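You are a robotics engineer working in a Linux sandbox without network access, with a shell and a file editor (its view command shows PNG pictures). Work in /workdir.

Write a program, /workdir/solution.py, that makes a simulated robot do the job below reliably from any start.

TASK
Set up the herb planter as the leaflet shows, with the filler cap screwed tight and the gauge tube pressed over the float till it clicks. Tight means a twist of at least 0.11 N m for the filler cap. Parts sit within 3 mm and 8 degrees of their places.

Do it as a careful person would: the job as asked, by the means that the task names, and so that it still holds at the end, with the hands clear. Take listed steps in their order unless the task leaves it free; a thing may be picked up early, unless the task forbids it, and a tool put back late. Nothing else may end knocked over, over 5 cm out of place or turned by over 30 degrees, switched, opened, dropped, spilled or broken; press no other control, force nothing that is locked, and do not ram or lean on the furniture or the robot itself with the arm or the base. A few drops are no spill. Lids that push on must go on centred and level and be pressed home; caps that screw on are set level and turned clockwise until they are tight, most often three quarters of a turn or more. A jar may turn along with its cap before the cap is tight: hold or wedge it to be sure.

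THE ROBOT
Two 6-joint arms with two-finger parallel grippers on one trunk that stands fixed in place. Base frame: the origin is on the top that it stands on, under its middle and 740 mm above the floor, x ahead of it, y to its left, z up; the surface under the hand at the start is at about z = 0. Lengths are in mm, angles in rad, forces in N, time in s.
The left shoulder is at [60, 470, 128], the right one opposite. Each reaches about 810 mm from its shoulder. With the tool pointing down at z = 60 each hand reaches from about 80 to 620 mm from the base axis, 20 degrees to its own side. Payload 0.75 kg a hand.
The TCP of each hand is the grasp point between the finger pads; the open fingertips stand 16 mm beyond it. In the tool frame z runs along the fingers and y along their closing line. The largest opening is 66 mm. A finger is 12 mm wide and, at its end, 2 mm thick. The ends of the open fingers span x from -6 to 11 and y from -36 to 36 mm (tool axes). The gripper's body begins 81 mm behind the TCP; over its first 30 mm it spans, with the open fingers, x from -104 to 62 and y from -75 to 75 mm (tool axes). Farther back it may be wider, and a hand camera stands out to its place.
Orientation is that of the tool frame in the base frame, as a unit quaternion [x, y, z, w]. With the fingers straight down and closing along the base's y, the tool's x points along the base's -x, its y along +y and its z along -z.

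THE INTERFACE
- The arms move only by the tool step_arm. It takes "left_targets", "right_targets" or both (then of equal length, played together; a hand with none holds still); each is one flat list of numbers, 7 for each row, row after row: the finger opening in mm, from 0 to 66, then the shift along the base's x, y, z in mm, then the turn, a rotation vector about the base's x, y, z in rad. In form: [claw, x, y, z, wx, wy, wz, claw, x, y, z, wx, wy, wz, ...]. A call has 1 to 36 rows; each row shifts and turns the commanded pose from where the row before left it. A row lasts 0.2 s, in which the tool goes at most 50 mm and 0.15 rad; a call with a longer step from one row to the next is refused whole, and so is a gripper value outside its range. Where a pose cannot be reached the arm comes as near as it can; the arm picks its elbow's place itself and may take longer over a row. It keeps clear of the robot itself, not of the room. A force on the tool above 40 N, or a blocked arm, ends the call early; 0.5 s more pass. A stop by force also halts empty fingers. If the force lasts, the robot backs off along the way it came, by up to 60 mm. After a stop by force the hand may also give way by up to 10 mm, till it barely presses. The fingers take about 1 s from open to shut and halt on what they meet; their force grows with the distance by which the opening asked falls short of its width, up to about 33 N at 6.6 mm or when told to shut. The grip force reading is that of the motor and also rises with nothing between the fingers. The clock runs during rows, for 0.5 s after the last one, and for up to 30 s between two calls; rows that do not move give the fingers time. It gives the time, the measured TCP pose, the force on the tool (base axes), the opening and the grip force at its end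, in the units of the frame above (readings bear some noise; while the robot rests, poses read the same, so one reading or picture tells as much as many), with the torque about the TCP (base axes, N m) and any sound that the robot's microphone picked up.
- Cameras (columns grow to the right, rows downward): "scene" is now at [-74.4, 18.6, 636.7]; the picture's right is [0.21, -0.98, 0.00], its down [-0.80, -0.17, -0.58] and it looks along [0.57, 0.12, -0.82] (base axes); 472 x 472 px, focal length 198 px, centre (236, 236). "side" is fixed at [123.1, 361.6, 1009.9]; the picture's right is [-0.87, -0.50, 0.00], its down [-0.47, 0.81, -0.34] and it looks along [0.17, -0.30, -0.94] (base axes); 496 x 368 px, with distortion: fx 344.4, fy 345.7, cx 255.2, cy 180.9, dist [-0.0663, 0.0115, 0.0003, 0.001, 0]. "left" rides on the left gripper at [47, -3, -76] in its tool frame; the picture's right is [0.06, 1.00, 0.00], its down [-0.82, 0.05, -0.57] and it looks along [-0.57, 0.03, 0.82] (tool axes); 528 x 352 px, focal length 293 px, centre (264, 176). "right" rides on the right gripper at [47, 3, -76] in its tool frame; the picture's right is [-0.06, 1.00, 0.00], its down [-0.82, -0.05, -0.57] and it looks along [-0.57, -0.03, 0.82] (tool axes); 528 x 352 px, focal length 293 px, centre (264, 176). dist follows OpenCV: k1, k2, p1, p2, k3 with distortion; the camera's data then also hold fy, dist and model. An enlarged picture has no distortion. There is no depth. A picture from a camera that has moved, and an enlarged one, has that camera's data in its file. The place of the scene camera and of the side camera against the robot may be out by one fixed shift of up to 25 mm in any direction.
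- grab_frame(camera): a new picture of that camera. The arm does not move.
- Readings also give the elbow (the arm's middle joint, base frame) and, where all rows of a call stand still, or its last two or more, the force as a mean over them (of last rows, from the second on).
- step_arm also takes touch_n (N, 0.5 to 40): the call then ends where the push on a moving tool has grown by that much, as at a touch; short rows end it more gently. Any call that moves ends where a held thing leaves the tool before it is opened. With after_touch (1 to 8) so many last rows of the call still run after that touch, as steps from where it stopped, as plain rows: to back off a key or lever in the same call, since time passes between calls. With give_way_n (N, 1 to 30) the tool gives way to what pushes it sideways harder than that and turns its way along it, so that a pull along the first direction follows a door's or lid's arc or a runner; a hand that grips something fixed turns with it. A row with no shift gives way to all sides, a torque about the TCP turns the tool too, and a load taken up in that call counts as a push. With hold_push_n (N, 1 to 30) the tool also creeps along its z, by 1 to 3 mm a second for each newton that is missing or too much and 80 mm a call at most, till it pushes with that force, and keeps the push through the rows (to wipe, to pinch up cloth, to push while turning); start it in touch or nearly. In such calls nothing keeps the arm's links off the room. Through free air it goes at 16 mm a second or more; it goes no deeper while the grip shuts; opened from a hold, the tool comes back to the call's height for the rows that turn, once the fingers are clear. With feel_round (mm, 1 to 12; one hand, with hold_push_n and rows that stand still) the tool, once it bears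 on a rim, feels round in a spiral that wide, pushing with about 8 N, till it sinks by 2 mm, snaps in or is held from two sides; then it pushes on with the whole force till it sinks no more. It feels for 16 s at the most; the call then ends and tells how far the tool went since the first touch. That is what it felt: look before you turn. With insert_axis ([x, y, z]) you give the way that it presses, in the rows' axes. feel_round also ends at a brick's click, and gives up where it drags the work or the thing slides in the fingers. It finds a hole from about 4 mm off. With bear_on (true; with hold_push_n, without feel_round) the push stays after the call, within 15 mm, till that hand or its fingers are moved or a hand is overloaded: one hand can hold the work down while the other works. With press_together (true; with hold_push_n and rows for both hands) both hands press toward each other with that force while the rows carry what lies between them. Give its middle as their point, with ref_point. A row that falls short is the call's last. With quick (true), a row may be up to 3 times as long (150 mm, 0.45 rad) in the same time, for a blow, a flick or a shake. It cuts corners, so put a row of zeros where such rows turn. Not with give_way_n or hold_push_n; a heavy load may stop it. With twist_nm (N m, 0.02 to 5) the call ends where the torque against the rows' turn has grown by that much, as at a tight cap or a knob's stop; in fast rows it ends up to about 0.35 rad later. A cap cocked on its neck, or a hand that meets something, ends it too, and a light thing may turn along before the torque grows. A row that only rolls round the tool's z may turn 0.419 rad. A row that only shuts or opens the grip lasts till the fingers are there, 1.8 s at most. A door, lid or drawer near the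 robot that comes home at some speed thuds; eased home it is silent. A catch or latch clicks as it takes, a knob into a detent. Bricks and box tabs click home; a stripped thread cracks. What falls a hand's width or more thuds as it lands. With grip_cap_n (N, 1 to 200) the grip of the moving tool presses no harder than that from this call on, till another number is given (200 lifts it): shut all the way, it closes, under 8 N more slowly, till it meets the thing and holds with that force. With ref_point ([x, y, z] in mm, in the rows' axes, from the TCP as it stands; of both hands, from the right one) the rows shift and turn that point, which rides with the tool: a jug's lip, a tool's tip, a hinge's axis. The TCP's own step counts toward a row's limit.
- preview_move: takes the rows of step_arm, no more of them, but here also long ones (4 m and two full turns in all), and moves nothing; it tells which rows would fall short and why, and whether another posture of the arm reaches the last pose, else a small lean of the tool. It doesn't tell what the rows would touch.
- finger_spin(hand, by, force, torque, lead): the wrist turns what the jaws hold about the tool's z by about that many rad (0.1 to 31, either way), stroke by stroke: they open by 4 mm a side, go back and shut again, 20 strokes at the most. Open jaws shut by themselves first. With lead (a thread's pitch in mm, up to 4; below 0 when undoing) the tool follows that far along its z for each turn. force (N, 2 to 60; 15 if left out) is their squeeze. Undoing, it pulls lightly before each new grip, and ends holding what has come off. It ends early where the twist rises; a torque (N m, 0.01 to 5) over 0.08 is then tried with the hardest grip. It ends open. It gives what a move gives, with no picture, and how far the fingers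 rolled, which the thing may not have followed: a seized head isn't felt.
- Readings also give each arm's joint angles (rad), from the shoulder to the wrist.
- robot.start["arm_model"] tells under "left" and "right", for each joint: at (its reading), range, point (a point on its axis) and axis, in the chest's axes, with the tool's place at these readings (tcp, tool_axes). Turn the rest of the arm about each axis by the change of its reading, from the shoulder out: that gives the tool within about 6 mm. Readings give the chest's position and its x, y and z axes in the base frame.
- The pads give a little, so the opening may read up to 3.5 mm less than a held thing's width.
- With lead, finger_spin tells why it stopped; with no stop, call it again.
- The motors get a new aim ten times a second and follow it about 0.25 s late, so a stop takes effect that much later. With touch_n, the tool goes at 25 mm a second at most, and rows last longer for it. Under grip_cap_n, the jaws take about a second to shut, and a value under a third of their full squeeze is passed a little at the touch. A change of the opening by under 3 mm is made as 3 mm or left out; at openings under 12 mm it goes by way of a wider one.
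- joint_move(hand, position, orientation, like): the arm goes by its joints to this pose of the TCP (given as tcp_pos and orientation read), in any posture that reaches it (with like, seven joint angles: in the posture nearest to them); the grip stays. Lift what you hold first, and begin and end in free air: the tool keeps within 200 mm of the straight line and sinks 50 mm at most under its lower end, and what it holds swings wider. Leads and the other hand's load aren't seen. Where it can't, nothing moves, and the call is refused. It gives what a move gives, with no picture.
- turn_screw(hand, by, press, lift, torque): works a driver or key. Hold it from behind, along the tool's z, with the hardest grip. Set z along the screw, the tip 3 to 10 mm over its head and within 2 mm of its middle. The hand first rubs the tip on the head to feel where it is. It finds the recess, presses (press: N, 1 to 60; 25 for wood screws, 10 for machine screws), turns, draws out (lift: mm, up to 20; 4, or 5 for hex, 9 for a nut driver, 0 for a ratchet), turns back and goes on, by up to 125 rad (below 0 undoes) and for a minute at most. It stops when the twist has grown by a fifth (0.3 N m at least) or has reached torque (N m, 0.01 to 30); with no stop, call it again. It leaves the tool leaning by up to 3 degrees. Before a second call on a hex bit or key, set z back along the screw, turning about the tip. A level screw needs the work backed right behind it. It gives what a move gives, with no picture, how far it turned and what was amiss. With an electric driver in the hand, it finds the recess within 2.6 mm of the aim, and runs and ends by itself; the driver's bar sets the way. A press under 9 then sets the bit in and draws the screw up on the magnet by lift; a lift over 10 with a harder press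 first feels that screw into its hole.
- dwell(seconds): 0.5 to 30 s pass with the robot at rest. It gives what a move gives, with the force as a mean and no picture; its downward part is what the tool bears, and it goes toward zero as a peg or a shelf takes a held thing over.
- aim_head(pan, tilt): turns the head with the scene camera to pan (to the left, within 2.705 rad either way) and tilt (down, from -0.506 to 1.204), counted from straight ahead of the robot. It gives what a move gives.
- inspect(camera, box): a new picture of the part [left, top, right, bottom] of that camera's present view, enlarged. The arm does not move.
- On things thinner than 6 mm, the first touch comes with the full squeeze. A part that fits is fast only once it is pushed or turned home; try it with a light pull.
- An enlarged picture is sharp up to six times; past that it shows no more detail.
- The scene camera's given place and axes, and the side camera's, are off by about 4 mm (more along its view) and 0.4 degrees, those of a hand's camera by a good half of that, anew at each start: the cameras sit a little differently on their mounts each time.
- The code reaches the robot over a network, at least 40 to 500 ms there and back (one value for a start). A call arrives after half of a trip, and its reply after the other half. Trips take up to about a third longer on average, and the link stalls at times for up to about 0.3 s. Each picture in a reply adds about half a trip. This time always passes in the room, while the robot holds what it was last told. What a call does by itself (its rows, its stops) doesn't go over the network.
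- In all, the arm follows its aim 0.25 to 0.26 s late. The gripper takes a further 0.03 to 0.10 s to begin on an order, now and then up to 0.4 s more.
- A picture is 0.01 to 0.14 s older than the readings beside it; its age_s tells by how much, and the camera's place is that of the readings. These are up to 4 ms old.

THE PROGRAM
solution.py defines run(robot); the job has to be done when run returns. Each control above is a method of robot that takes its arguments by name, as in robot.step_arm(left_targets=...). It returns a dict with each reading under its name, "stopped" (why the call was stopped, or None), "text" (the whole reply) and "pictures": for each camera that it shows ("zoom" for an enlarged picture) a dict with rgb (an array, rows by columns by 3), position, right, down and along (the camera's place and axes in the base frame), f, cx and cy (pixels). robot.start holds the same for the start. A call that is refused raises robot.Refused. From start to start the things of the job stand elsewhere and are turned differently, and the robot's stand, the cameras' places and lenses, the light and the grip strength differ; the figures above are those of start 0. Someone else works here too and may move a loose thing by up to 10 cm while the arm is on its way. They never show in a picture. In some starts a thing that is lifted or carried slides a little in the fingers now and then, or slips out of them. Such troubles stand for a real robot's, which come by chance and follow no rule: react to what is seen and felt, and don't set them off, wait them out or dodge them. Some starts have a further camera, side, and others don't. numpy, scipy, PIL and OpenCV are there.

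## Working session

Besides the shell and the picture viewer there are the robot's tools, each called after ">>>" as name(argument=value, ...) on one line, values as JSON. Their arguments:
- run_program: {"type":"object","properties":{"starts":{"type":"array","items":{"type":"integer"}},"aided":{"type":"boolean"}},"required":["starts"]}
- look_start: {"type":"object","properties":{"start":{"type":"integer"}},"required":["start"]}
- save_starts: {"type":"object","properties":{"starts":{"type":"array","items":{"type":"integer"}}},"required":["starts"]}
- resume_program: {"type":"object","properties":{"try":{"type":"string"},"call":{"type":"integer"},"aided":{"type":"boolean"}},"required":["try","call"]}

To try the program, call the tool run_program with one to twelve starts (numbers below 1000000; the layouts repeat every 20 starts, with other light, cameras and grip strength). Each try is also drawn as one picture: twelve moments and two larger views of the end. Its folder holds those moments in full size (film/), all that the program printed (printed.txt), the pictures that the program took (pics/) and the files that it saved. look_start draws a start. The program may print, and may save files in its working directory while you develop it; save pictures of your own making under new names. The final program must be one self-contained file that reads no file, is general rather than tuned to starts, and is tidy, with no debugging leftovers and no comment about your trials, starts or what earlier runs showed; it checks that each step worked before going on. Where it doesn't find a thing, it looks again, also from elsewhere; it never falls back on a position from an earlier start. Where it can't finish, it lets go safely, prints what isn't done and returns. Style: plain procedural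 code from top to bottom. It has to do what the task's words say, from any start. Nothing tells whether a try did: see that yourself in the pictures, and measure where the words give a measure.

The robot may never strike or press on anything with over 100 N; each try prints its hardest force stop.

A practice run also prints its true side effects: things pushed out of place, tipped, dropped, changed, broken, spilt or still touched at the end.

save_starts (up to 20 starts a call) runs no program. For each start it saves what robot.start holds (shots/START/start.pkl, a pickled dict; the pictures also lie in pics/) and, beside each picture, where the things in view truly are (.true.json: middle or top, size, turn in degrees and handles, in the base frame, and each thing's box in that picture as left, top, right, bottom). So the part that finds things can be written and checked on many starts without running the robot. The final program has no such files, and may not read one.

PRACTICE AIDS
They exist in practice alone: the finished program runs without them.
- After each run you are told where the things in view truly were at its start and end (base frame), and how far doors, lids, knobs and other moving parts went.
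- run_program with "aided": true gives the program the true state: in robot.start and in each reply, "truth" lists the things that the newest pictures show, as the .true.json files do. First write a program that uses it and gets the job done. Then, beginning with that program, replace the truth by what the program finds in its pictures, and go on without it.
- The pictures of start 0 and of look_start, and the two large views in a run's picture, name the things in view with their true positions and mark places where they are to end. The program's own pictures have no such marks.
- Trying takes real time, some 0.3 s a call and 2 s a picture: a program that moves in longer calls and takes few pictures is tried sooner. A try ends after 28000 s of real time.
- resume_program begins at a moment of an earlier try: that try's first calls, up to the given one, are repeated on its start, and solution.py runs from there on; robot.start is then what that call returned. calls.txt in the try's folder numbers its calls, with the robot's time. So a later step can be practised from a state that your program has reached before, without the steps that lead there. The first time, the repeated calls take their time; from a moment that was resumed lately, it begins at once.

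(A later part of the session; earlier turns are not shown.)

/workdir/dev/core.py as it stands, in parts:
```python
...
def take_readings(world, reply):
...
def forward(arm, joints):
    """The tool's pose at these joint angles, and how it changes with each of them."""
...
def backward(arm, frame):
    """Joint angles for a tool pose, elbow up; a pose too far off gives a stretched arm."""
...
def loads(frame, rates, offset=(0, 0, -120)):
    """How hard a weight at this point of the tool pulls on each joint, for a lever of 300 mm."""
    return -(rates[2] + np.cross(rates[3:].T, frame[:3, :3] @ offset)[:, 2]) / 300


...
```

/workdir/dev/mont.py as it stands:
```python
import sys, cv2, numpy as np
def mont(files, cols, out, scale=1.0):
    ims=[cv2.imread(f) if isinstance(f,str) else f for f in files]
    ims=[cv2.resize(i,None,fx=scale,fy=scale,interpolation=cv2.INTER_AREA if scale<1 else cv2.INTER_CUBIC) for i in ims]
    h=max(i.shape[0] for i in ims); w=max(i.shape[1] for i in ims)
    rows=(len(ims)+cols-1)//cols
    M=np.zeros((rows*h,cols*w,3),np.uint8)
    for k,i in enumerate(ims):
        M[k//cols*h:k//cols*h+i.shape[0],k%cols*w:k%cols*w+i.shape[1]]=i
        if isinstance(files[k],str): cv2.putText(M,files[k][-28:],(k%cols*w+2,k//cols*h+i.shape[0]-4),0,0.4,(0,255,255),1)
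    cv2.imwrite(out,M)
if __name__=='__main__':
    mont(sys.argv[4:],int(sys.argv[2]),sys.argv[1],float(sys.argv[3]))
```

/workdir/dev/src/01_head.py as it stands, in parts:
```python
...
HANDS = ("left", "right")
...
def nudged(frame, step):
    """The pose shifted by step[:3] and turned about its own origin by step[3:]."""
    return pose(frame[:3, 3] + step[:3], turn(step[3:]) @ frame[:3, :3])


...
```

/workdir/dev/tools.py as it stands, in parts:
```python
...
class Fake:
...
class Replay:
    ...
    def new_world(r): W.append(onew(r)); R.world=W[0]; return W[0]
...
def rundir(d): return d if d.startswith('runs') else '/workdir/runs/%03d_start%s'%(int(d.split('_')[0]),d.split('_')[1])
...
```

```bash
cd /workdir && cat dev/src/08_handle.py; cat dev/log.py dev/build.sh
```

```text
# ---------------------------------------------------------------- picking and placing

def other_hand(hand):
    return HANDS[hand == "left"]


def check_grip(world, hand, thing):
    if not -4 < world["arms"][hand]["opening"] - thing["gripped"] < 2.5:
        raise Trouble("it is not in the fingers")


def pick(world, hand, thing, grip):
    arm = world["arms"][hand]
    park(world, other_hand(hand))
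    arm["grip"], thing["gripped"] = OPEN, grip_width(thing, grip)
    travel(world, hand, backed_off(thing_pose(world, thing) @ grip, 55))
    for distance, within in ((27, 2.5), (0, 1.5), (0, 1.3)):
        if not look_at(world, hand, thing, 8 if distance else 2):
            raise Trouble("it is not where it was")
        arm["grip"] = min(thing["gripped"] + 22, OPEN)
        settle(world, hand, backed_off(thing_pose(world, thing) @ grip, distance), within=within)
    held = inverse(tool_pose(world, hand)) @ thing_pose(world, thing)
    held[1, 3] -= apply(held, thing["hold"] * UP)[1]
    set_grip(world, hand, 0, thing["force"])
    check_grip(world, hand, thing)
    assume(world, thing, hand, held, [0.8, 0.8, 0.6, 0.015, 0.02, 0.015])
    thing["in_holder"] = False
    line(world, hand, shifted(tool_pose(world, hand), 30 * UP), pace=8)
    check_grip(world, hand, thing)
    look_at(world, hand, thing)


def may_have_slid(world, thing, slide, swing):
    """Adds the doubt of a thing sliding between the pads and swinging about them."""
    swinging = np.append(np.cross([0, 1, 0], own_pose(world, thing)[:3, 3] - PAD), [0, 1, 0])
    loosen(world, thing["slots"], np.c_[slide * np.eye(6)[:, [0, 2]], swing * swinging])


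def watch(world, hand, thing, seat, cameras):
    """Looks at a held thing over its seat, and makes sure of both."""
    planter, there, held = world["things"]["planter"], seat["on"] is None, False
    check_grip(world, hand, thing)
    may_have_slid(world, thing, 0.3, 0.01)
    for camera in cameras:
        view = take_view(world, camera, thing_pose(world, thing)[:3, 3] + 10 * UP, 60 if camera == hand else 85)
        there |= seat["on"] is not None and see(world, view, planter)
        held |= see(world, view, thing)
    if not held:
        may_have_slid(world, thing, 3, 0.1)
        look_at(world, hand, thing)
    return there


def touched(world, seat):
    """Adds the doubt of the light planter having moved at a touch."""
    if seat["on"] == "planter":
        loosen(world, world["things"]["planter"]["slots"], [0.7, 0.7, 0, 0, 0, 0.005])


def place(world, hand, thing, seat):
    """Brings a held thing over a seat and lowers it till it rests there."""
    cost, yaw = best_turn(world, hand, thing, inverse(own_pose(world, thing)), seat)
    if cost == np.inf:
        raise Trouble("the hand can't set it down as it is held")

    def over(height):
        return shifted(seat_pose(world, seat, yaw), height * UP) @ inverse(own_pose(world, thing))

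    def height_now():
        return thing_pose(world, thing)[2, 3] - seat_pose(world, seat)[2, 3]

    rise = rise_of(thing, seat)
    rim = thing["rim"] - thing["rest"] if seat["on"] else rise
    travel(world, hand, over(rise + 14))
    if not watch(world, hand, thing, seat, ["scene", other_hand(hand), hand]):
        search(world, world["things"]["planter"])
        return False
    for height in sorted({rise + 6, max(rim, min(rise, 20)) + 6})[::-1]:
        settle(world, hand, over(height), own_pose(world, thing)[:3, 3], 1.5)
        if not watch(world, hand, thing, seat, [hand]) and not watch(world, hand, thing, seat, ["scene", other_hand(hand)]):
            return False
    for height in [rim - 6, -1] if rim > 9 else [-1]:
        line(world, hand, over(height), pace=4, trust=0)
        if height_now() > max(height, 0) + 3.5:
            break
    touched(world, seat)
    watch(world, hand, thing, seat, [other_hand(hand), hand])
    if height_now() > 3 and rim:
        relax(world, hand)
        play(world, hand, [], hold_push_n=4, feel_round=4, insert_axis=[0, 0, -1])
        touched(world, seat)
        watch(world, hand, thing, seat, [other_hand(hand), hand])
    if height_now() > 3:
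        line(world, hand, over(rise + 14), pace=8)
        return False
    return True


def release(world, hand, thing, seat):
    """Opens the fingers, backs off and looks how the thing has come to rest."""
    arm, planter = world["arms"][hand], world["things"]["planter"]
    frame = thing_pose(world, thing)
    if seat["on"] == "planter":
        frame = inverse(thing_pose(world, planter)) @ frame
    place = seat["pose"][:3, 3] if seat["on"] else [*frame[:2, 3], seat["pose"][2, 3]]
    relax(world, hand)
    set_grip(world, hand, arm["opening"] + 12)
    assume(world, thing, seat["on"], upright(place, heading(frame[:3, 0])), [1.5, 1.5, 2, 0.03, 0.03, 0.03])
    line(world, hand, backed_off(tool_pose(world, hand), 50), pace=12)
    set_grip(world, hand, OPEN)
    touched(world, seat)
    seen = False
    for camera in (hand, other_hand(hand), "scene") if seat["on"] else (hand,):
        view = take_view(world, camera, middle_of(world, thing), 70)
        if seat["on"]:
            see(world, view, planter)
        seen |= see(world, view, thing)
    if not seen:
        raise Trouble("it did not stay where it was set")


def screw_tight(world, hand, cap):
    """Turns the cap clockwise, stroke by stroke, till the twist tells that it is tight."""
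    arm, planter = world["arms"][hand], world["things"]["planter"]
    relax(world, hand)
    begin = inverse(thing_pose(world, planter)) @ tool_pose(world, hand)
    assume(world, cap, "planter", pose([*NECK, cap["rest"]]), [1, 1, 3, 0.02, 0.02, 0])
    for stroke in range(16):
        stopped = command(world, "finger_spin", hand=hand, by=STROKE, force=15, torque=TWIST, lead=LEAD)
        let_be(arm)
        arm["grip"] = 48.0
        touched(world, dict(on="planter"))
        see(world, take_view(world, other_hand(hand), middle_of(world, planter), 150), planter, 10)
        if stopped or world["reply"]["fingers rolled"] < STROKE - 0.05:
            return
        height = max(cap["rest"] - LEAD * STROKE * (stroke + 1) / (2 * np.pi), DECK + 1)
        settle(world, hand, thing_pose(world, planter) @ pose([*NECK, height]) @ grip_pose(cap, heading(-begin[:3, 0]), 0), within=1.5)
    raise Trouble("it does not get tight")


def press_home(world, hand):
    """Presses the tube down, harder each time, till it clicks."""
    set_grip(world, hand, 0)
    for force in (12, 20, 30):
        if not world["clicks"]:
            play(world, hand, [np.zeros(6)] * force, hold_push_n=force, insert_axis=[0, 0, -1])
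    play(world, hand, [np.zeros(6)] * 12, hold_push_n=1, insert_axis=[0, 0, -1])


def seated(world, thing):
    if thing["on"] != "planter":
        return False
    off = own_pose(world, thing)[:3, 3] - seat_of(thing)["pose"][:3, 3]
    return length(off[:2]) < 2.6 and off[2] < 2.5 and lean(own_pose(world, thing)) < 0.1


def carry(world, thing):
    """One carry of a part: to its place, or to the table where the other hand takes over."""
    hand, grip, seat = plan_route(world, thing, seat_of(thing))
    pick(world, hand, thing, grip)
    world["clicks"] = 0
    if not any(place(world, hand, thing, seat) for _ in range(4)):
        raise Trouble("it does not go down into its place")
    if seat["on"] and thing["kind"] == "cap":
        screw_tight(world, hand, thing)
        seat["pose"][2, 3] = DECK + 1
    if seat["on"] and thing["kind"] == "tube":
        press_home(world, hand)
    release(world, hand, thing, seat)


def free_hands(world):
    """Sets down what a hand still holds, and takes both hands aside."""
    for hand in HANDS:
        arm, thing = world["arms"][hand], held_by(world, hand)
        if thing and arm["opening"] > 2:
            try:
                spot = free_spot(world, thing)
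                place(world, hand, thing, spot)
                release(world, hand, thing, spot)
            except Trouble:
                pass
        if thing and thing["on"] == hand:
            assume(world, thing, None, upright([*middle_of(world, thing)[:2], 0], 0), [30, 30, 3, 0, 0, 0])
        if not arm["parked"]:
            set_grip(world, hand, arm["opening"] + 12)
            park(world, hand)


def install(world, thing):
    """Brings a part to its place; where a step fails, finds it anew and tries again."""
    for _ in range(6):
        try:
            carry(world, thing)
            if seated(world, thing):
                return
        except Trouble as trouble:
            print(f"{thing['name']}: {trouble}; trying again")
            free_hands(world)
            search(world, thing)
    raise Trouble("it does not get into its place")


def run(robot):
    world = new_world(robot)
    things = world["things"]
    to_do = (["cap"] + [f"{colour} {kind}" for kind in ("pot", "marker") for colour in COLOURS]
             + ["cloche 1", "cloche 2", "cloche 3", "float", "tube"])
    try:
        survey(world)
        for hand in HANDS:
            calibrate(world, hand)
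        for name in to_do:
            if things[name]["pose"] is None:
                search(world, things[name])
        while to_do:
            install(world, things[to_do[0]])
            to_do.pop(0)
    except Trouble as trouble:
        print(f"Not done: {', '.join(to_do)} ({trouble})")
    free_hands(world)


# ---- dev only: logging
import pickle, traceback
class Logger:
    def __init__(s, robot):
        s.robot, s.start, s.Refused, s.log = robot, robot.start, robot.Refused, []
    def __getattr__(s, name):
        def call(**k):
            try:
                r = getattr(s.robot, name)(**k)
            except s.robot.Refused as e:
                s.log.append((name, k, str(e))); raise
            s.log.append((name, k, dict(r, pictures={c: {a: b for a, b in p.items() if a != "rgb"} for c, p in r.get("pictures", {}).items()})))
            return r
        return call
job = run
def run(robot):
    L = Logger(robot)
    try:
        job(L)
    except Exception:
        print(traceback.format_exc())
    pickle.dump(dict(start=robot.start, log=L.log), open("log.pkl", "wb"))
#!/bin/bash
# build.sh [dev tail file]: concatenates dev/src into solution.py (plus an optional dev-only tail)
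cd /workdir; cat dev/src/*.py > dev/core.py; cat dev/core.py $@ > solution.py; python3 -m py_compile solution.py
```

```bash
cd /workdir && cat dev/tools.py dev/rp.py dev/show.py dev/msg.py dev/tr.py
```

```text
import os; os.environ['OMP_NUM_THREADS']=os.environ['OPENBLAS_NUM_THREADS']='1'
import sys,pickle,json,glob,re; sys.path.insert(0,'/workdir/dev')
import numpy as np, cv2
import core; from core import *
from mont import mont
if os.path.exists('/tmp/m.png'): os.remove('/tmp/m.png')
np.set_printoptions(precision=2,suppress=True,linewidth=200)
class Fake:
    def __init__(s,start): s.start=start
def mkview(pic,cam): return dict(pic,camera=cam,cues={})
def draw(world,view,items,scale=2,gain=1.3):
    im=cv2.resize(np.clip(view['rgb'][:,:,::-1]*gain,0,255).astype('u1'),None,fx=scale,fy=scale,interpolation=cv2.INTER_CUBIC)
    for thing,frame in items:
        tr=outline(view,thing,frame,screens_for(world,view['camera'],thing))
        if not tr: continue
        off,st,_,sc=edges_near(world,view,tr,frame,.8); good=(st>.35)&(np.abs(off)<1.5*sc+.3)
        for u,g in zip(pixels(view,apply(frame,np.vstack([t[1] for t in tr]))),good):
            cv2.circle(im,tuple(int(v) for v in((u+.5)*scale-.5)*16),int(10*scale),(0,255,0) if g else (255,0,255),-1,cv2.LINE_AA,4)
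    return im
def shapefit(make,G,obs,its=6,sd=3.):
    """obs: dicts(world,view,thing,frame,prior,arg,screens); make(G,arg)->pieces"""
    K=list(G); G0=dict(G)
    for o in obs: o.setdefault('f0',o['frame'])
    for it in range(its):
        H=np.eye(len(K))/sd**2; b=H@np.array([G0[k]-G[k] for k in K]); cache={}; sup=[]; groups={}
        for o in obs:
            a=o.get('arg')
            if a not in cache: cache[a]=[make(G,a)]+[make({**G,k:G[k]+.02},a) for k in K]
            th=dict(o['thing'],pieces=cache[a][0]); F=o['frame']; v=o['view']
            tr=outline(v,th,F,o['screens'])
            if not tr: continue
            P=np.vstack([t[1] for t in tr]); N=np.vstack([t[2] for t in tr]); eye=inverse(F)[:3,3]
            full=[np.vstack([piece_outline(p,F,eye)[0] for p in ps if p['cue']]) for ps in cache[a]]
            idx=np.argmin(length(P[:,None]-full[0]),1); u=pixels(v,apply(F,P))
            Jg=np.array([((pixels(v,apply(F,f[idx]))-u)*N).sum(1)/.02 for f in full[1:]]).T
            reach=[2.5,2,1.5,1.2,.8][min(it,4)]
            off,st,rates,sc=edges_near(o['world'],v,tr,F,reach); sg=sc
            w=np.clip(2*st-.6,0,1)/(1+(off/(sg*reach*2))**2)**2/sg**2*(np.abs(Jg).max(1)<4*v['f']/apply(F,P)[:,2])
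            Jc=np.c_[rates[:,:6],Jg]; A=Jc.T@(Jc*w[:,None]); y=Jc.T@(w*off); sup.append(np.mean((st>.35)&(np.abs(off)<1.5*sg))); o['sup']=sup[-1]
            g=o.get('group',id(o))
            if g not in groups:
                S=np.linalg.inv(o['prior']); A[:6,:6]+=S; y[:6]-=S@gap(F,o['f0']); groups[g]=[[o],A,y]
            else: groups[g][0].append(o); groups[g][1]+=A; groups[g][2]+=y
        for _,A,y in groups.values():
            X=A[6:,:6]@np.linalg.inv(A[:6,:6]); H+=A[6:,6:]-X@A[:6,6:]; b+=y[6:]-X@y[:6]
        x=np.linalg.solve(H,b)
        for os_,A,y in groups.values():
            F=nudged(os_[0]['frame'],np.linalg.solve(A[:6,:6],y[:6]-A[:6,6:]@x))
            for o in os_: o['frame']=F
        for k,d in zip(K,x): G[k]+=d
    s=np.sqrt(np.diag(np.linalg.inv(H)))
    print(len(sup),'support',np.round(np.mean(sup),2),' '.join(f'{k}={G[k]:.2f}({e:.2f})' for k,e in zip(K,s)))
    return G
def loadpic(path):
    j=json.load(open(path.replace('.png','.json'))); j['rgb']=cv2.imread(path)[:,:,::-1].copy(); return j
def truths(s):
    out={}
    for f in glob.glob(f'/workdir/shots/{s}/pics/*.true.json'):
        T=json.load(open(f)); T=T['things'] if isinstance(T,dict) else T
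        for t in T: out[(t['name'],*t['centre'])]=t
    return list(out.values())
def errs(w,T):
    out=[]
    for n,t in w['things'].items():
        if t['pose'] is None: out.append(n+' MISSING'); continue
        c=[x for x in T if x['name'].endswith(t['kind']) and (n.split()[0] not in COLOURS or n.split()[0] in x['name'])]
        if c:
            m=middle_of(w,t); x=min(c,key=lambda x:length(m-x['centre'])); out.append('%s %s'%(n,'%.0f,%.0f,%.1f'%(*(m-x['centre'])[:2],thing_pose(w,t)[2,3])))
    return '; '.join(out)
def overlay(w,v,scale=1,gain=1.3):
    return draw(w,v,[(t,seen_from(w,v['camera'],t,w['state'])[0]) for t in w['things'].values() if t['pose'] is not None],scale,gain)
class End(BaseException): pass
class Replay:
    class Refused(Exception): pass
    def __init__(s,d):
        D=pickle.load(open(d+'/log.pkl','rb')); s.start,s.log,s.d,s.n=D['start'],D['log'],d,0
        s.files=[f for f in sorted(glob.glob(d+'/pics/*.png'),key=lambda f:int(f.split('/')[-1].split('_')[0])) if '/000_' not in f]; s.truth={}; s.skips=0
    def __getattr__(s,name):
        def call(**k):
            if s.n<len(s.log) and name=='step_arm' and s.log[s.n][0]!=name and s.skips<40:
                s.skips+=1; return dict(s.world['reply'],stopped=None)
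            while s.n<len(s.log) and name!='step_arm' and s.log[s.n][0]=='step_arm' and s.skips<40:
                s.skips+=1; take_readings(s.world,s.log[s.n][2]); s.n+=1
            if s.n>=len(s.log) or s.log[s.n][0]!=name: raise End(f'diverged at {s.n} {name} of {len(s.log)}')
            r=s.log[s.n][2]; s.n+=1
            if isinstance(r,str): raise s.Refused(r)
            r=dict(r,pictures={c:dict(p,file=s.files[0],rgb=cv2.imread(s.files.pop(0))[:,:,::-1].copy()) for c,p in r['pictures'].items()})
            if r.get('truth'): s.truth=r['truth']
            return r
        return call
def replay(d,src=None,quiet=False,rng=(0,1e9),stop=None):
    """re-runs a try's program on its log; returns ns, world, records (one per see)"""
    import copy
    code=open(src or d+'/solution.py').read().split('# ---- dev only: logging')[0]; ns={}; exec(code,ns); R=Replay(d); recs=[]; W=[]; R.log=R.log[:stop]
    on=lambda: not quiet and rng[0]<=R.n<=rng[1]
    ofit,osee,onew=ns['fit_near'],ns['see'],ns['new_world']; fits=[]; last=[None]
    def new_world(r): W.append(onew(r)); R.world=W[0]; return W[0]
    def fit_near(*a,**k): fits.append(ofit(*a,**k)); return fits[-1]
    def see(w,v,t,*a,**k):
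        fits.clear(); c=v['camera']; pre=dict(state=w['state'].copy(),cov=w['cov'].copy() if 'hold' in t else None,slack=(a+(k.get('slack',0),))[0]); f0=ns['seen_from'](w,c,t,w['state'])[0]; ok=osee(w,v,t,*a,**k); f1=ns['seen_from'](w,c,t,w['state'])[0]
        snap=dict(w,state=w['state'].copy(),cov=None,white=dict(w['white']),things={n:dict(x) for n,x in w['things'].items()},arms={n:dict(x) for n,x in w['arms'].items()})
        recs.append(dict(n=R.n,world=snap,view=dict(v,cues={}),thing=dict(t),frame=f1,before=f0,ok=ok,fit=fits[-1] if fits else None,truth=R.truth,pre=pre))
        if on() and (any(fits) or t['on'] or 'zoom' in v['file']):
            if last[0]!=v['file']: print('\n%d %s:'%(R.n,c),end=''); last[0]=v['file']
            print(' %s%s %s %.1fmm |'%('' if ok else 'NO ',t['name'].replace(' marker','M').replace(' pot','P'),'/'.join('-' if f is None else '%.2f s%.0f'%(f['support'],f.get('surprise',-1)) for f in fits),length(f1[:3,3]-f0[:3,3])),end='')
            if 'hold' in t and ('zoom' in v['file'] or t['on']):
                c=[x for x in R.truth if x['name'].endswith(t['kind'])]; m=ns['middle_of'](w,t); P=ns['thing_pose'](w,t); print(' z%.1f l%.1f'%(P[2,3],np.degrees(lean(P))),end='')
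                loc=apply(inverse(ns['thing_pose'](w,w['things']['planter'])),P[:3,3])
                if abs(loc[0])<150 and abs(loc[1])<60: print(' at',loc[:2].round(1),end='')
                if c: x=min(c,key=lambda x:length(m-x['centre'])); print(' err',(m-x['centre']).round(1),'tilt',x.get('tilt'),end='')
        return ok
    ns.update(new_world=new_world,fit_near=fit_near,see=see,print=lambda *a,**k: on() and print('\n%d>>'%R.n,*a,end=''))
    try: ns['run'](R)
    except End as e: print('\nEND',e)
    if not quiet or R.skips: print('\nskips',R.skips)
    return ns,W[0],recs
def recpic(r,scale=1,gain=1.3,key='frame'):
    im=draw(r['world'],r['view'],[(r['thing'],r[key])],scale,gain); r['view']['cues'].clear()
    cv2.putText(im,'%d %s %s'%(r['n'],r['view']['camera'],r['ok']),(3,15),0,.5,(0,255,255),1); return im

def rundir(d): return d if d.startswith('runs') else '/workdir/runs/%03d_start%s'%(int(d.split('_')[0]),d.split('_')[1])
def load_ds(names,kinds=None):
    out=[]
    for n in names:
        for r in pickle.load(open(f'/workdir/ds/{n}.pkl','rb')):
            if kinds and r['thing']['kind'] not in kinds: continue
            r['run']=n; out.append(r)
    return out
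_sh={}
def fresh(r):
    """world, view, thing of a record, with the current shapes"""
    w=dict(r['world'],state=r['pre']['state'].copy(),cov=r['pre']['cov'].copy()); w['things']={}
    for n,t in r['world']['things'].items():
        if n not in _sh: _sh[n]=shape(t['kind'],n.split()[0])
        w['things'][n]=dict(t,**KINDS[t['kind']],pieces=_sh[n])
    v=dict(r['view'],cues={},rgb=cv2.imread(r['view']['file'])[:,:,::-1].copy())
    return w,v,w['things'][r['thing']['name']]
"""rp.py rundir from to [calls to draw, e.g. 80:cap 82:planter] ; env SRC=solution.py replays the current code"""
from tools import *
import os
d=sys.argv[1]; d=d if d.startswith('runs') else 'runs/%03d_start%s'%(int(d.split('_')[0]),d.split('_')[1])
want=[(int(a.split(':')[0]),(a+':').split(':')[1]) for a in sys.argv[4:]]
ns,w,recs=replay(d,os.environ.get('SRC'),rng=(int(sys.argv[2]),int(sys.argv[3])),stop=max([int(sys.argv[3])]+[n for n,_ in want]))
for r in recs: r['world']['robot']=None
pickle.dump(recs,open('/tmp/last.pkl','wb'))
"""show.py cols scale call.. : overlays from the last rp.py"""
from tools import *
import os
recs=pickle.load(open('/tmp/last.pkl','rb')); ims=[]
for a in sys.argv[3:]:
    rs=[r for r in recs if r['n']==int(a.rstrip('r'))]; r=rs[-1]
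    im=draw(r['world'],r['view'],[] if a[-1]=='r' else [(x['thing'],x['frame']) for x in rs],float(sys.argv[2]),1.3); r['view']['cues'].clear()
    cv2.putText(im,'%s %s'%(a,r['view']['camera']),(3,15),0,.5,(0,255,255),1); ims.append(im)
mont(ims,int(sys.argv[1]),'/tmp/m.png')
import sys,pickle,re
for d in sys.argv[1:]:
  L=pickle.load(open('/workdir/runs/%03d_start%s/log.pkl'%(int(d.split('_')[0]),d.split('_')[1]),'rb'))['log']; t0=0; print('==',d)
  for i,(n,k,r) in enumerate(L):
    if isinstance(r,str): print(i+1,n,'REFUSED',r[:200]); continue
    if n in('inspect','grab_frame'): continue
    ls=[l.replace('; the commanded pose is now the measured one','').replace('tool went since the first touch','went')[:170] for l in r['text'].split('\n') if not re.match(r'(left|right)_(tcp|orie|wrist|mean|moment|width|grip|joint|elbow)|time_s|chest|head pan|(left|right) joints allow|strokes: 1$|fingers rolled: 1.[45]',l)]
    h=k.get('hand') or ('left' if 'left_targets' in k else 'right')
    if ls or 'hold_push_n' in k: print(i+1,n[:4],{a[:9]:b for a,b in k.items() if a in('hold_push_n','feel_round','torque')},'%.0fs'%(r['time_s']-t0),r[h+'_wrist_force'],ls)
    t0=r['time_s']
"""tr.py RUN_START name from to [minchange]: truth track"""
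import sys,pickle,numpy as np
d=sys.argv[1]; L=pickle.load(open('/workdir/runs/%03d_start%s/log.pkl'%(int(d.split('_')[0]),d.split('_')[1]),'rb'))['log']; seen=[]; m=float(sys.argv[5]) if len(sys.argv)>5 else 1.5
for i,(n,k,r) in enumerate(L):
    if int(sys.argv[3])<=i+1<=int(sys.argv[4]) and not isinstance(r,str):
        for t in r.get('truth') or []:
            if sys.argv[2] in t['name']:
                v=np.array([*t['centre'],t['yaw'],t['tilt']])
                if all(np.abs(v-s).max()>m for s in (seen if 'cloche' in t['name'] else seen[-1:])): print('%d%s'%(i+1,n[0]),v.astype(int).tolist(),end='; '); seen.append(v)
print()
```

```bash
cd /workdir && for s in 0 1 5 7 9 19; do echo "== $s"; cat runs/014_start$s/printed.txt | head -20; done; ls runs/014_start5; python3 dev/msg.py 14_0 14_9 | cut -c1-220
```

```text
== 0
cap: it does not go down into its place; trying again
== 1
orange marker: it did not stay where it was set; trying again
orange marker: it is not where it was; trying again
orange marker: it is not where it was; trying again
orange marker: it is not where it was; trying again
orange marker: it is not where it was; trying again
orange marker: it is not where it was; trying again
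Not done: orange marker, blue marker, yellow marker, cloche 1, cloche 2, cloche 3, float, tube (it does not get into its place)
== 5
cap: it is not where it was; trying again
tube: stopped in row 6 (left hand): the held thing left the tool; the commanded pose is now the measured one; trying again
tube: it is not where it was; trying again
tube: it is not where it was; trying again
tube: it is not where it was; trying again
Not done: tube (it does not get into its place)
== 7
Not done: cloche 2, cloche 3, float, tube (it does not get into its place)
== 9
cloche 1: it is not where it was; trying again
== 19
calls.txt
film
film.png
log.pkl
pics
printed.txt
solution.py
== 14_0
139 fing {'torque': 0.17} 7s [1.3, -0.7, 0.3] ['strokes: 2']
143 fing {'torque': 0.17} 8s [1.5, -2.3, -0.9] ['strokes: 2']
147 fing {'torque': 0.17} 8s [0.6, -0.3, 0.3] ['strokes: 2']
151 fing {'torque': 0.17} 8s [0.2, -0.4, -0.7] ['strokes: 2']
157 fing {'torque': 0.17} 8s [0.5, -0.2, -0.3] ['strokes: 2']
163 fing {'torque': 0.17} 8s [0.8, -0.8, -0.7] ['strokes: 2']
167 fing {'torque': 0.17} 8s [2.4, -2.1, -0.6] ['strokes: 2']
172 fing {'torque': 0.17} 8s [-0.1, 0.3, 0.8] ['strokes: 2']
175 fing {'torque': 0.17} 14s [0.0, -0.7, -1.0] ['fingers rolled: 0.314', 'strokes: 2', 'stopped: the twist at the wrist rose to the torque asked for']
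293 step {'hold_push': 4, 'feel_roun': 4} 19s [1.0, 1.7, 10.0] ['the left went: [-3.4, 2.6, -0.8]']
453 step {'hold_push': 4, 'feel_roun': 4} 18s [4.4, -5.3, 5.9] ['the left went: [-4.3, 2.9, 1.0]']
677 step {'hold_push': 4, 'feel_roun': 4} 18s [-0.1, 0.2, 1.1] ['the left went: [-2.8, -1.2, -0.8]']
694 step {'hold_push': 4, 'feel_roun': 4} 4s [0.6, 0.7, 4.1] ['the left went: [2.2, -1.3, -6.5]', 'stopped in row 2 (left hand): it sank and bears again, or is held from two sides']
698 step {'hold_push': 12} 4s [-3.6, 3.6, 13.4] []
699 step {'hold_push': 20} 5s [-5.6, 6.2, 19.5] []
700 step {'hold_push': 30} 7s [-12.6, 10.9, 31.5] []
701 step {'hold_push': 1} 4s [-0.6, 0.0, 3.6] []
== 14_9
62 fing {'torque': 0.17} 7s [0.3, -0.1, 1.0] ['strokes: 2']
67 fing {'torque': 0.17} 8s [-0.2, 0.8, -1.1] ['strokes: 2']
70 fing {'torque': 0.17} 8s [-0.5, 0.0, -1.2] ['strokes: 2']
76 fing {'torque': 0.17} 8s [1.9, 2.6, 0.2] ['strokes: 2']
81 fing {'torque': 0.17} 8s [-1.7, -2.4, -0.8] ['strokes: 2']
87 fing {'torque': 0.17} 8s [0.5, -0.6, -1.7] ['strokes: 2']
93 fing {'torque': 0.17} 8s [-0.1, -0.9, -0.5] ['strokes: 2']
98 fing {'torque': 0.17} 8s [0.4, 0.2, -0.6] ['strokes: 2']
102 fing {'torque': 0.17} 14s [0.0, 0.1, 0.1] ['fingers rolled: 0.314', 'strokes: 2', 'stopped: the twist at the wrist rose to the torque asked for']
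279 step {'hold_push': 4, 'feel_roun': 4} 12s [-2.2, 2.5, 7.5] ['the left went: [5.4, 7.8, -0.3]']
296 step {'hold_push': 4, 'feel_roun': 4} 8s [-1.1, 0.2, 0.7] ['the left went: [-4.0, 3.1, -14.0]', 'stopped in row 2 (left hand): it sank and bears again, or is held from two sides']
461 step {'hold_push': 4, 'feel_roun': 4} 6s [-1.3, -2.8, 4.8] ['the right went: [1.1, -2.2, -12.1]', 'stopped in row 2 (right hand): it sank and bears again, or is held from two sides']
493 step {'hold_push': 4, 'feel_roun': 4} 4s [-0.8, -1.4, 4.2] ['the right went: [0.9, 1.4, -11.3]', 'stopped in row 2 (right hand): it sank and bears again, or is held from two sides']
529 step {'hold_push': 4, 'feel_roun': 4} 18s [-3.9, -4.8, 4.7] ['the right went: [0.1, -0.2, -2.1]']
533 step {'hold_push': 12} 3s [-1.4, -3.1, 12.6] []
534 step {'hold_push': 20} 5s [-4.5, -5.8, 18.8] []
535 step {'hold_push': 30} 7s [-9.0, -13.3, 29.4] []
536 step {'hold_push': 1} 3s [0.9, 0.9, 2.4] []
```

```bash
cd /workdir && python3 dev/msg.py 14_2 14_4 14_6 14_14 14_16 14_17 14_19 14_5 | grep -v "fing {'torque': 0.17} [78]s" | cut -c1-200
```

```text
== 14_2
141 fing {'torque': 0.17} 14s [0.2, -0.8, 0.4] ['fingers rolled: 0.314', 'strokes: 2', 'stopped: the twist at the wrist rose to the torque asked for']
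293 step {'hold_push': 4, 'feel_roun': 4} 19s [5.8, -0.8, 3.3] ['the left went: [-2.1, 1.1, -0.5]']
325 step {'hold_push': 4, 'feel_roun': 4} 7s [-0.7, 0.3, 5.0] ['the left went: [-0.4, 0.9, -13.5]', 'stopped in row 2 (left hand): it sank and bears again, or is held from two sides']
550 step {'hold_push': 4, 'feel_roun': 4} 10s [-0.3, 0.3, 3.5] ['the left went: [2.0, 5.4, -11.4]', 'stopped in row 2 (left hand): it sank and bears again, or is held from two sides']
676 step {'hold_push': 4, 'feel_roun': 4} 19s [3.9, -3.0, 4.8] ['the left went: [-0.4, 1.1, -2.8]']
680 step {'hold_push': 12} 3s [0.9, 1.9, 12.0] []
681 step {'hold_push': 20} 5s [-3.1, 8.0, 18.5] ['heard: snap']
682 step {'hold_push': 1} 3s [2.0, 0.1, 0.9] []
== 14_4
107 fing {'torque': 0.17} 9s [0.9, -1.4, 0.2] ['strokes: 2']
118 fing {'torque': 0.17} 16s [0.1, 0.2, -0.4] ['fingers rolled: 0.855', 'strokes: 2', 'stopped: the twist at the wrist rose to the torque asked for']
537 step {'hold_push': 4, 'feel_roun': 4} 18s [-0.8, 3.2, 5.9] ['the right went: [1.3, 2.4, -3.6]']
555 step {'hold_push': 4, 'feel_roun': 4} 16s [-1.0, 1.5, 4.3] ['the right went: [0.8, -4.4, -8.1]', 'stopped in row 2 (right hand): it sank and bears again, or is held from two sides']
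559 step {'hold_push': 12} 4s [-1.1, -3.8, 12.4] []
560 step {'hold_push': 20} 5s [-2.3, -11.4, 20.7] ['heard: snap']
561 step {'hold_push': 1} 4s [1.6, 1.3, 0.5] []
== 14_6
71 step {'hold_push': 4, 'feel_roun': 4} 9s [1.0, 2.2, 1.8] ['the right went: [-0.9, -2.6, -4.1]', 'stopped in row 2 (right hand): it sank and bears again, or is held from two sides']
92 fing {'torque': 0.17} 9s [0.6, -0.3, -0.7] ['strokes: 2']
104 fing {'torque': 0.17} 9s [1.5, 2.6, 1.1] ['strokes: 2']
116 fing {'torque': 0.17} 14s [0.3, 0.8, 0.5] ['fingers rolled: 0.14', 'strokes: 2', 'stopped: the twist at the wrist rose to the torque asked for']
311 step {'hold_push': 4, 'feel_roun': 4} 18s [0.9, 1.3, 11.1] ['the left went: [-2.5, 0.0, -0.7]']
550 step {'hold_push': 4, 'feel_roun': 4} 17s [-0.8, -0.5, 5.9] ['the right went: [-0.7, 2.7, -9.0]', 'stopped in row 2 (right hand): it sank and bears again, or is held from two sides']
554 step {'hold_push': 12} 3s [-3.8, -6.0, 12.9] []
555 step {'hold_push': 20} 5s [-6.9, -12.2, 20.8] []
556 step {'hold_push': 30} 7s [-3.2, -6.6, 32.4] ['heard: snap']
557 step {'hold_push': 1} 3s [3.0, 5.1, 2.5] []
== 14_14
135 fing {'torque': 0.17} 14s [-0.1, -0.5, 0.5] ['fingers rolled: 0.314', 'strokes: 2', 'stopped: the twist at the wrist rose to the torque asked for']
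345 step {'hold_push': 4, 'feel_roun': 4} 6s [-0.4, -1.6, 0.8] ['the right went: [-0.4, -5.4, -11.9]', 'stopped in row 2 (right hand): it sank and bears again, or is held from two sides']
411 step {'hold_push': 4, 'feel_roun': 4} 5s [0.7, -0.2, -0.2] ['the left went: [2.2, 0.4, -10.9]', 'stopped in row 2 (left hand): it sank and bears again, or is held from two sides']
631 step {'hold_push': 4, 'feel_roun': 4} 18s [-4.0, 3.1, 3.1] ['the left went: [-2.0, 1.9, -1.9]']
635 step {'hold_push': 12} 4s [-4.2, 2.4, 11.5] ['heard: snap']
636 step {'hold_push': 1} 4s [-1.6, 0.9, 2.4] []
== 14_16
135 fing {'torque': 0.17} 14s [0.0, -0.4, 0.2] ['fingers rolled: 0.314', 'strokes: 2', 'stopped: the twist at the wrist rose to the torque asked for']
269 step {'hold_push': 4, 'feel_roun': 4} 6s [-0.6, -0.1, 1.3] ['the left went: [-3.4, 2.5, -13.2]', 'stopped in row 2 (left hand): it sank and bears again, or is held from two sides']
303 step {'hold_push': 4, 'feel_roun': 4} 8s [-0.2, 0.0, 0.2] ['the left went: [-3.0, 4.6, -13.8]', 'stopped in row 2 (left hand): it sank and bears again, or is held from two sides']
604 step {'hold_push': 12} 3s [1.3, 1.8, 13.1] []
605 step {'hold_push': 20} 5s [-3.0, -7.3, 19.4] ['heard: snap']
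606 step {'hold_push': 1} 3s [-0.3, 1.3, 1.5] []
== 14_17
104 fing {'torque': 0.17} 14s [-0.1, 1.1, -0.1] ['fingers rolled: 0.384', 'strokes: 2', 'stopped: the twist at the wrist rose to the torque asked for']
259 step {'hold_push': 4, 'feel_roun': 4} 9s [-0.2, 1.0, 0.5] ['the left went: [6.7, -0.9, -14.3]', 'stopped in row 2 (left hand): it sank and bears again, or is held from two sides']
438 step {} 2s [-0.2, 0.2, -1.3] ['stopped in row 7 (left hand): the held thing left the tool']
568 step {'hold_push': 12} 3s [0.1, 1.1, 12.9] []
569 step {'hold_push': 20} 5s [-2.5, -3.5, 19.5] ['heard: snap']
570 step {'hold_push': 1} 3s [1.3, 1.8, 2.7] []
== 14_19
126 fing {'torque': 0.17} 15s [2.3, -1.1, 0.2] ['fingers rolled: 0.14', 'strokes: 2', 'stopped: the twist at the wrist rose to the torque asked for']
191 step {'hold_push': 4, 'feel_roun': 4} 18s [-2.4, 2.1, -1.0] ['the left went: [-0.5, -0.8, -0.3]']
359 step {'hold_push': 4, 'feel_roun': 4} 19s [0.7, 4.2, 4.0] ['the right went: [-0.7, -3.2, -1.4]']
428 step {'hold_push': 4, 'feel_roun': 4} 18s [-2.0, 1.0, 5.0] ['the left went: [-1.7, 1.6, -1.8]']
625 step {'hold_push': 4, 'feel_roun': 4} 15s [0.6, 0.0, 1.5] ['the left went: [-4.2, -0.4, -9.6]', 'stopped in row 2 (left hand): it sank and bears again, or is held from two sides']
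629 step {'hold_push': 12} 4s [-1.4, 1.3, 13.7] []
630 step {'hold_push': 20} 5s [-3.7, 3.6, 20.4] []
631 step {'hold_push': 30} 7s [-0.4, 0.7, 3.6] ['heard: snap', 'stops so far: 1, the hardest at 41 N', 'stopped in row 32 (left hand): the force on the tool passed its limit at 41 N (the readings are 
632 step {'hold_push': 1} 4s [-1.4, 1.0, 3.3] ['stops so far: 1, the hardest at 41 N']
633 step {} 1s [-1.9, 0.4, 2.8] ['stops so far: 1, the hardest at 41 N']
634 step {} 2s [0.6, -1.5, 1.1] ['stops so far: 1, the hardest at 41 N']
635 step {} 2s [1.7, -0.3, -2.2] ['stops so far: 1, the hardest at 41 N']
636 step {} 2s [-0.3, 0.6, -1.5] ['stops so far: 1, the hardest at 41 N']
640 step {} 2s [0.5, -0.1, -1.1] ['stops so far: 1, the hardest at 41 N']
641 step {} 2s [0.5, -0.4, -2.4] ['stops so far: 1, the hardest at 41 N']
642 step {} 4s [-2.3, -0.2, -0.6] ['stops so far: 1, the hardest at 41 N']
== 14_5
98 step {'hold_push': 4, 'feel_roun': 4} 12s [1.6, -1.2, 5.3] ['the left went: [-0.2, 1.9, -4.5]', 'stopped in row 2 (left hand): it sank and bears again, or is held from two sides']
145 fing {'torque': 0.17} 14s [-1.4, 2.2, -0.2] ['fingers rolled: 0.314', 'strokes: 2', 'stopped: the twist at the wrist rose to the torque asked for']
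322 step {'hold_push': 4, 'feel_roun': 4} 7s [0.7, 0.3, -1.4] ['the left went: [-0.9, 2.1, -13.3]', 'stopped in row 2 (left hand): it sank and bears again, or is held from two sides']
630 step {'hold_push': 4, 'feel_roun': 4} 18s [-3.9, 1.3, 6.0] ['the left went: [1.0, 1.0, -3.0]']
634 step {'hold_push': 12} 4s [-1.6, 0.8, 12.2] []
635 step {'hold_push': 20} 5s [-4.0, 2.5, 20.2] []
636 step {'hold_push': 30} 7s [-3.9, 1.3, 32.9] ['heard: snap']
637 step {'hold_push': 1} 4s [3.2, -2.7, 1.7] []
656 step {} 2s [0.0, 0.8, -0.5] ['heard: thud', 'stopped in row 6 (left hand): the held thing left the tool']
```

```bash
cd /workdir && python3 dev/rp.py 14_9 515 545 | cut -c1-250
```

```text
518 scene: planter 0.96 s1 0.0mm | tube 0.60 s3 0.6mm | z113.3 l0.6 at [109.8  28.8] err [2.9 1.6 0.3] tilt 0
519 left: planter 0.82 s2 0.1mm | tube 0.54 s11 1.4mm | z114.3 l0.7 at [109.9  27.9] err [2.  1.7 1.3] tilt 0
520 right: planter 0.85 s2 0.4mm | tube 0.71 s12 0.4mm | z114.3 l0.4 at [109.8  28.1] err [2.1 1.7 1.3] tilt 0
522 right: planter 0.84 s4 0.4mm | tube 0.70 s8 0.5mm | z108.3 l0.2 at [109.9  29.4] err [2.2 2.2 0.3] tilt 0
524 right: planter 0.75 s3 0.6mm | tube 0.67 s3 0.3mm | z84.0 l0.1 at [111.   29.7] err [2.4 2.1 0. ] tilt 0
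526 left: planter 0.83 s1 0.4mm | tube 0.59 s30/0.59 s4 4.7mm | z63.5 l2.2 at [111.2  30. ] err [ 2.5  1.3 -0.5] tilt 3
527 right: planter 0.62 s18 0.8mm | tube 0.69 s2 1.2mm | z63.1 l2.5 at [109.5  30.1] err [ 2.6  2.8 -1. ] tilt 3
530 left: planter 0.88 s5 1.9mm | tube 0.67 s26 2.7mm | z57.3 l2.8 at [110.4  29.5] err [2.7 1.9 0.2] tilt 3
531 right: planter 0.63 s8 1.0mm | tube 0.74 s6 0.7mm | z57.8 l2.4 at [108.9  29.4] err [2.6 2.5 0.7] tilt 3
541 right: planter 0.80 s3 0.8mm | tube 0.77 s3 2.3mm | z56.3 l0.3 at [108.2  30. ] err [ 2.3  2.2 -0.7] tilt 0
542 left: planter 0.80 s7 0.6mm | tube 0.63 s10 2.1mm | z58.0 l0.2 at [109.3  29.2] err [1.9 1.5 1. ] tilt 0
543 scene: planter 0.89 s4 0.2mm | NO tube - 0.0mm | z58.0 l0.2 at [109.3  29.2] err [1.8 1.6 1. ] tilt 0
END diverged at 545 step_arm of 545

skips 0
```

```bash
cd /workdir && cat dev/b.py; sed -n 525,540p runs/014_start9/calls.txt | cut -c1-200; sed -n 695,700p runs/014_start0/calls.txt | cut -c1-200
cat > solution.py <<'EOF'
import numpy as np
def run(robot):
    s = robot.start
    hand = "left" if s["left_width"] < 40 else "right"
    def go(n, row=(0,)*6, grip=0, **k):
        r = robot.step_arm(**{hand + "_targets": [grip, *row] * n}, **k)
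        p = robot.grab_frame(camera=hand)
        t = [(x["centre"], x["tilt"]) for x in p.get("truth", []) if "tube" in x["name"]]
        print(k, r[hand + "_tcp_pos"], r[hand + "_orientation"], r[hand + "_wrist_force"], r[hand + "_moment"], r[hand + "_width"], r.get("heard"), r["stopped"], t)
        return r
    go(1)
    for f in (8, 14, 20, 25, 30):
        r = go(20, hold_push_n=f, give_way_n=1, insert_axis=[0, 0, -1])
        if r.get("heard"): break
EOF
```

```text
from tools import *
D=pickle.load(open(sys.argv[1]+'/log.pkl','rb')); L=D['log']
w=new_world(Fake(D['start']))
cmd={h:forward(w['arms'][h],w['arms'][h]['joints'])[0] for h in HANDS}
lo,hi=int(sys.argv[2]),int(sys.argv[3])
np.set_printoptions(precision=1)
for i,(n,k,r) in enumerate(L):
    if isinstance(r,str): continue
    q0={h:w['arms'][h]['joints'] for h in HANDS}
    if "left_width" in r: take_readings(w,r)
    for h in HANDS:
        if h+'_targets' in k:
            rows=np.reshape(k[h+'_targets'],(-1,7)); a=w['arms'][h]
            c0=cmd[h]
            for x in rows: cmd[h]=nudged(cmd[h],x[1:])
            if lo<=i<=hi:
                print(i,h[0],len(rows),'cmd',gap(cmd[h],c0)[:3],'got',gap(forward(a,a['joints'])[0],forward(a,q0[h])[0])[:3],'dcmd',((backward(a,cmd[h])-backward(a,c0))*1e3).round().astype(int),'dq',((a['joints']-q0[h])*1e3).round().astype(int),'lag',((backward(a,cmd[h])-a['joints'])*1e3).round().astype(int),'F',np.round(r[h+'_wrist_force']).astype(int), r['stopped'] or '')
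    if lo<=i<=hi and n!='step_arm': print(i,n,k.get('camera',''))
525 751.8 s step_arm
526 751.8 s inspect
527 752.2 s inspect
528 753.5 s step_arm
529 771.5 s step_arm
530 771.5 s inspect
531 771.8 s inspect
532 773.1 s step_arm
533 776.5 s step_arm
534 781.5 s step_arm
535 788.4 s step_arm
536 791.8 s step_arm
537 792.9 s step_arm
538 794.3 s step_arm
539 796.5 s step_arm
540 798.0 s step_arm
695 1112.5 s inspect
696 1113.0 s inspect
697 1114.5 s step_arm
698 1118.0 s step_arm
699 1123.2 s step_arm
700 1130.3 s step_arm
```

>>> resume_program(try="014_start9", call=532, aided=true)

```text
start 9: the program ran to its end; ended at 797 s after 12 calls; force stops 0; side effects: planter gauge is still touched; planter cloche does not stay where it was left; picture: runs/015_start9/film.png
truly, at the start (base frame, mm): herb planter middle [381.0, 84.0, 35.0], turned -92.0 degrees; orange basil pot middle [364.0, 366.0, 35.0], turned -92.0 degrees; orange basil marker middle [282.0, 464.0, 45.0], turned -92.0 degrees; small cloche middle [449.0, -160.0, 37.0], turned -92.0 degrees; blue parsley pot middle [279.0, 369.0, 35.0], turned -92.0 degrees; blue parsley marker middle [452.0, 459.0, 45.0], turned -92.0 degrees; small cloche middle [364.0, -158.0, 37.0], turned -92.0 degrees; yellow chives pot middle [449.0, 364.0, 35.0], turned -92.0 degrees; yellow chives marker middle [367.0, 461.0, 45.0], turned -92.0 degrees; small cloche middle [279.0, -156.0, 37.0], turned -92.0 degrees; red-tipped float middle [361.0, -253.0, 35.0], turned -92.0 degrees; gauge tube middle [446.0, -255.0, 38.0], turned -92.0 degrees; filler cap middle [277.0, -251.0, 13.0], turned -92.0 degrees; grey parts tray middle [363.0, -198.0, 8.0], turned -92.0 degrees; grey parts tray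 middle [366.0, 406.0, 10.0], turned -92.0 degrees; planter leaflet middle [635.0, 19.0, 133.0], turned -89.0 degrees
truly, at the end (base frame, mm): herb planter middle [370.0, 83.0, 35.0], turned -96.0 degrees; orange basil pot middle [366.0, 189.0, 52.0], turned -98.0 degrees; orange basil marker middle [418.0, 183.0, 96.0], turned -96.0 degrees; small cloche middle [352.0, 50.0, 88.0], turned -41.0 degrees; blue parsley pot middle [358.0, 119.0, 52.0], turned -100.0 degrees; blue parsley marker middle [411.0, 114.0, 96.0], turned -96.0 degrees; small cloche middle [357.0, 118.0, 88.0], turned -41.0 degrees; yellow chives pot middle [351.0, 50.0, 52.0], turned -100.0 degrees; yellow chives marker middle [404.0, 44.0, 96.0], turned -96.0 degrees; small cloche middle [371.0, 187.0, 93.0], turned -63.0 degrees; red-tipped float middle [388.0, -29.0, 74.0], turned -81.0 degrees; gauge tube middle [390.0, -26.0, 90.0], turned -81.0 degrees; filler cap middle [333.0, -24.0, 65.0], turned -37.0 degrees; grey parts tray middle [363.0, -198.0, 8.0], turned -92.0 degrees; planter leaflet middle [635.0, 19.0, 133.0], turned -89.0 degrees; grey parts tray middle [364.0, 406.0, 10.0], turned -91.0 degrees
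{} [390.6, -29.0, 123.2] [-0.467, 0.869, 0.062, 0.148] [-5.0, -4.6, 3.7] [-0.08, 0.02, -0.01] 20.5 None None [([388.0, -29.0, 90.0], 3)]
{'hold_push_n': 8, 'give_way_n': 1, 'insert_axis': [0, 0, -1]} [391.6, -27.4, 122.8] [-0.467, 0.868, 0.065, 0.152] [-1.8, 0.0, 9.3] [-0.01, 0.0, 0.0] 20.5 None None [([389.0, -28.0, 90.0], 5)]
{'hold_push_n': 14, 'give_way_n': 1, 'insert_axis': [0, 0, -1]} [391.7, -26.9, 122.5] [-0.468, 0.868, 0.065, 0.154] [0.3, 0.0, 14.1] [-0.1, 0.05, -0.02] 20.5 None None [([389.0, -28.0, 90.0], 6)]
{'hold_push_n': 20, 'give_way_n': 1, 'insert_axis': [0, 0, -1]} [393.1, -24.7, 122.1] [-0.467, 0.866, 0.07, 0.165] [-2.4, -2.8, 23.4] [-0.25, 0.23, -0.01] 20.5 None None [([390.0, -26.0, 90.0], 9)]
{'hold_push_n': 25, 'give_way_n': 1, 'insert_axis': [0, 0, -1]} [393.2, -24.5, 122.1] [-0.466, 0.866, 0.071, 0.168] [-2.7, -3.4, 25.2] [-0.13, 0.15, 0.0] 20.5 None None [([390.0, -26.0, 90.0], 9)]
{'hold_push_n': 30, 'give_way_n': 1, 'insert_axis': [0, 0, -1]} [393.1, -24.3, 121.8] [-0.466, 0.864, 0.075, 0.175] [-2.9, -3.4, 31.0] [-0.22, 0.17, -0.03] 20.5 None None [([390.0, -26.0, 90.0], 9)]
```

```bash
cd /workdir && cat > dev/a.py <<'EOF'
from tools import *
for d in ['14_0','14_2','14_4','14_9','14_19','14_6']:
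    D=pickle.load(open(rundir(d)+'/log.pkl','rb')); L=D['log']
    w=new_world(Fake(D['start']))
    cmd={h:forward(w['arms'][h],w['arms'][h]['joints'])[0] for h in HANDS}
    X={h:[] for h in HANDS}
    for i,(n,k,r) in enumerate(L):
        if isinstance(r,str) or 'left_width' not in r: continue
        take_readings(w,r)
        for h in HANDS:
            a=w['arms'][h]; F,J=forward(a,a['joints'])
            if k.get('hand')==h or (h+'_targets' in k and ('hold_push_n' in k or r['stopped'])): cmd[h]=F if r['stopped'] else None; continue
            if h+'_targets' in k and cmd[h] is not None:
                for x in np.reshape(k[h+'_targets'],(-1,7)): cmd[h]=nudged(cmd[h],x[1:])
                tau=J.T@np.r_[np.array(r[h+'_wrist_force'])/1000,r[h+'_moment']]
                X[h].append(np.r_[backward(a,cmd[h])-a['joints'],tau,loads(F,J)])
    for h in HANDS:
        x=np.array(X[h]); out=[]
        for j in range(6):
            A=np.c_[-x[:,6+j],x[:,12+j],np.ones(len(x))]; c,*_=np.linalg.lstsq(A,x[:,j],rcond=None)
            out.append('%.1f/%.1f/%.1f(%.1f)'%(*(c*1e3),np.std(A@c-x[:,j])*1e3))
        print(d,h,len(x),' '.join(out))
EOF
python3 dev/a.py
```

```text
14_0 left 87 0.6/0.0/-2.1(7.6) 5.1/-6.3/4.6(13.1) 3.2/-24.0/25.8(11.2) 13.3/96.5/1.4(10.4) 1.2/152.0/-11.5(10.9) 131.7/0.0/-1.2(8.5)
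14_0 right 135 0.7/0.0/1.8(3.0) 8.6/-8.8/6.2(11.1) 7.8/-5.7/-5.4(7.9) 2.9/-5.8/-6.7(5.0) -0.5/5.4/3.9(8.0) 37.6/0.0/6.6(4.9)
14_2 left 223 0.9/0.0/-1.9(5.3) 7.8/-1.2/-1.2(11.3) 3.6/-26.1/24.2(8.9) 17.6/62.1/6.1(9.8) -1.3/211.9/-8.8(8.6) 20.1/0.0/-3.3(8.4)
14_2 right 125 1.0/0.0/7.6(4.3) 14.0/-3.8/-4.4(12.4) 8.1/68.1/-64.0(9.0) 3.9/-124.7/-15.7(5.7) -6.3/-27.6/-5.1(7.2) -28.8/0.0/11.7(7.5)
14_4 left 174 1.3/0.0/-0.5(5.9) 9.9/-5.9/-0.1(9.5) 4.5/1.2/2.2(8.6) 17.1/95.4/7.3(9.1) 0.7/225.5/-8.5(8.7) -14.2/0.0/1.3(9.2)
14_4 right 107 -2.3/0.0/2.5(4.5) 8.0/-10.5/11.1(12.1) 7.2/28.8/-31.7(7.6) 9.0/39.0/-6.8(7.4) -7.7/38.2/-3.7(6.7) 32.0/0.0/4.7(6.8)
14_9 left 142 0.2/0.0/-0.8(7.0) 10.9/-8.7/10.9(9.0) 3.7/4.8/-6.0(10.6) 14.4/170.8/-7.8(10.9) 0.4/94.5/-6.0(9.3) -6.7/0.0/1.1(8.3)
14_9 right 114 -0.4/0.0/1.8(4.0) 8.6/-22.5/25.0(14.4) 2.1/59.4/-50.0(9.4) -10.7/34.0/-1.8(7.5) 1.1/13.6/-10.0(7.6) 40.6/0.0/1.3(6.3)
14_19 left 59 2.2/0.0/-0.9(8.4) 10.2/-14.7/17.7(12.3) 3.7/3.4/-0.9(10.0) -6.6/32.0/0.7(14.0) 2.5/51.1/-8.2(9.9) 3.7/0.0/-2.2(14.1)
14_19 right 45 3.1/0.0/6.0(4.2) 7.9/-23.0/25.6(14.2) 4.7/72.3/-72.5(10.0) 9.7/6.7/-13.9(8.9) -4.5/-85.6/-3.3(11.1) -2.0/0.0/11.9(7.6)
14_6 left 116 2.1/0.0/1.1(5.2) 13.2/-11.0/13.5(14.3) 7.3/-66.4/73.4(12.8) 0.2/-17.4/-12.7(9.8) -0.7/319.5/-30.2(14.4) -68.7/0.0/4.9(10.5)
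14_6 right 139 -1.5/0.0/-3.5(7.6) 5.5/-29.2/39.8(12.9) 3.6/59.4/-54.5(7.5) 15.7/156.6/10.7(13.4) -1.5/52.1/-12.9(6.6) -39.3/0.0/-4.8(11.4)
```

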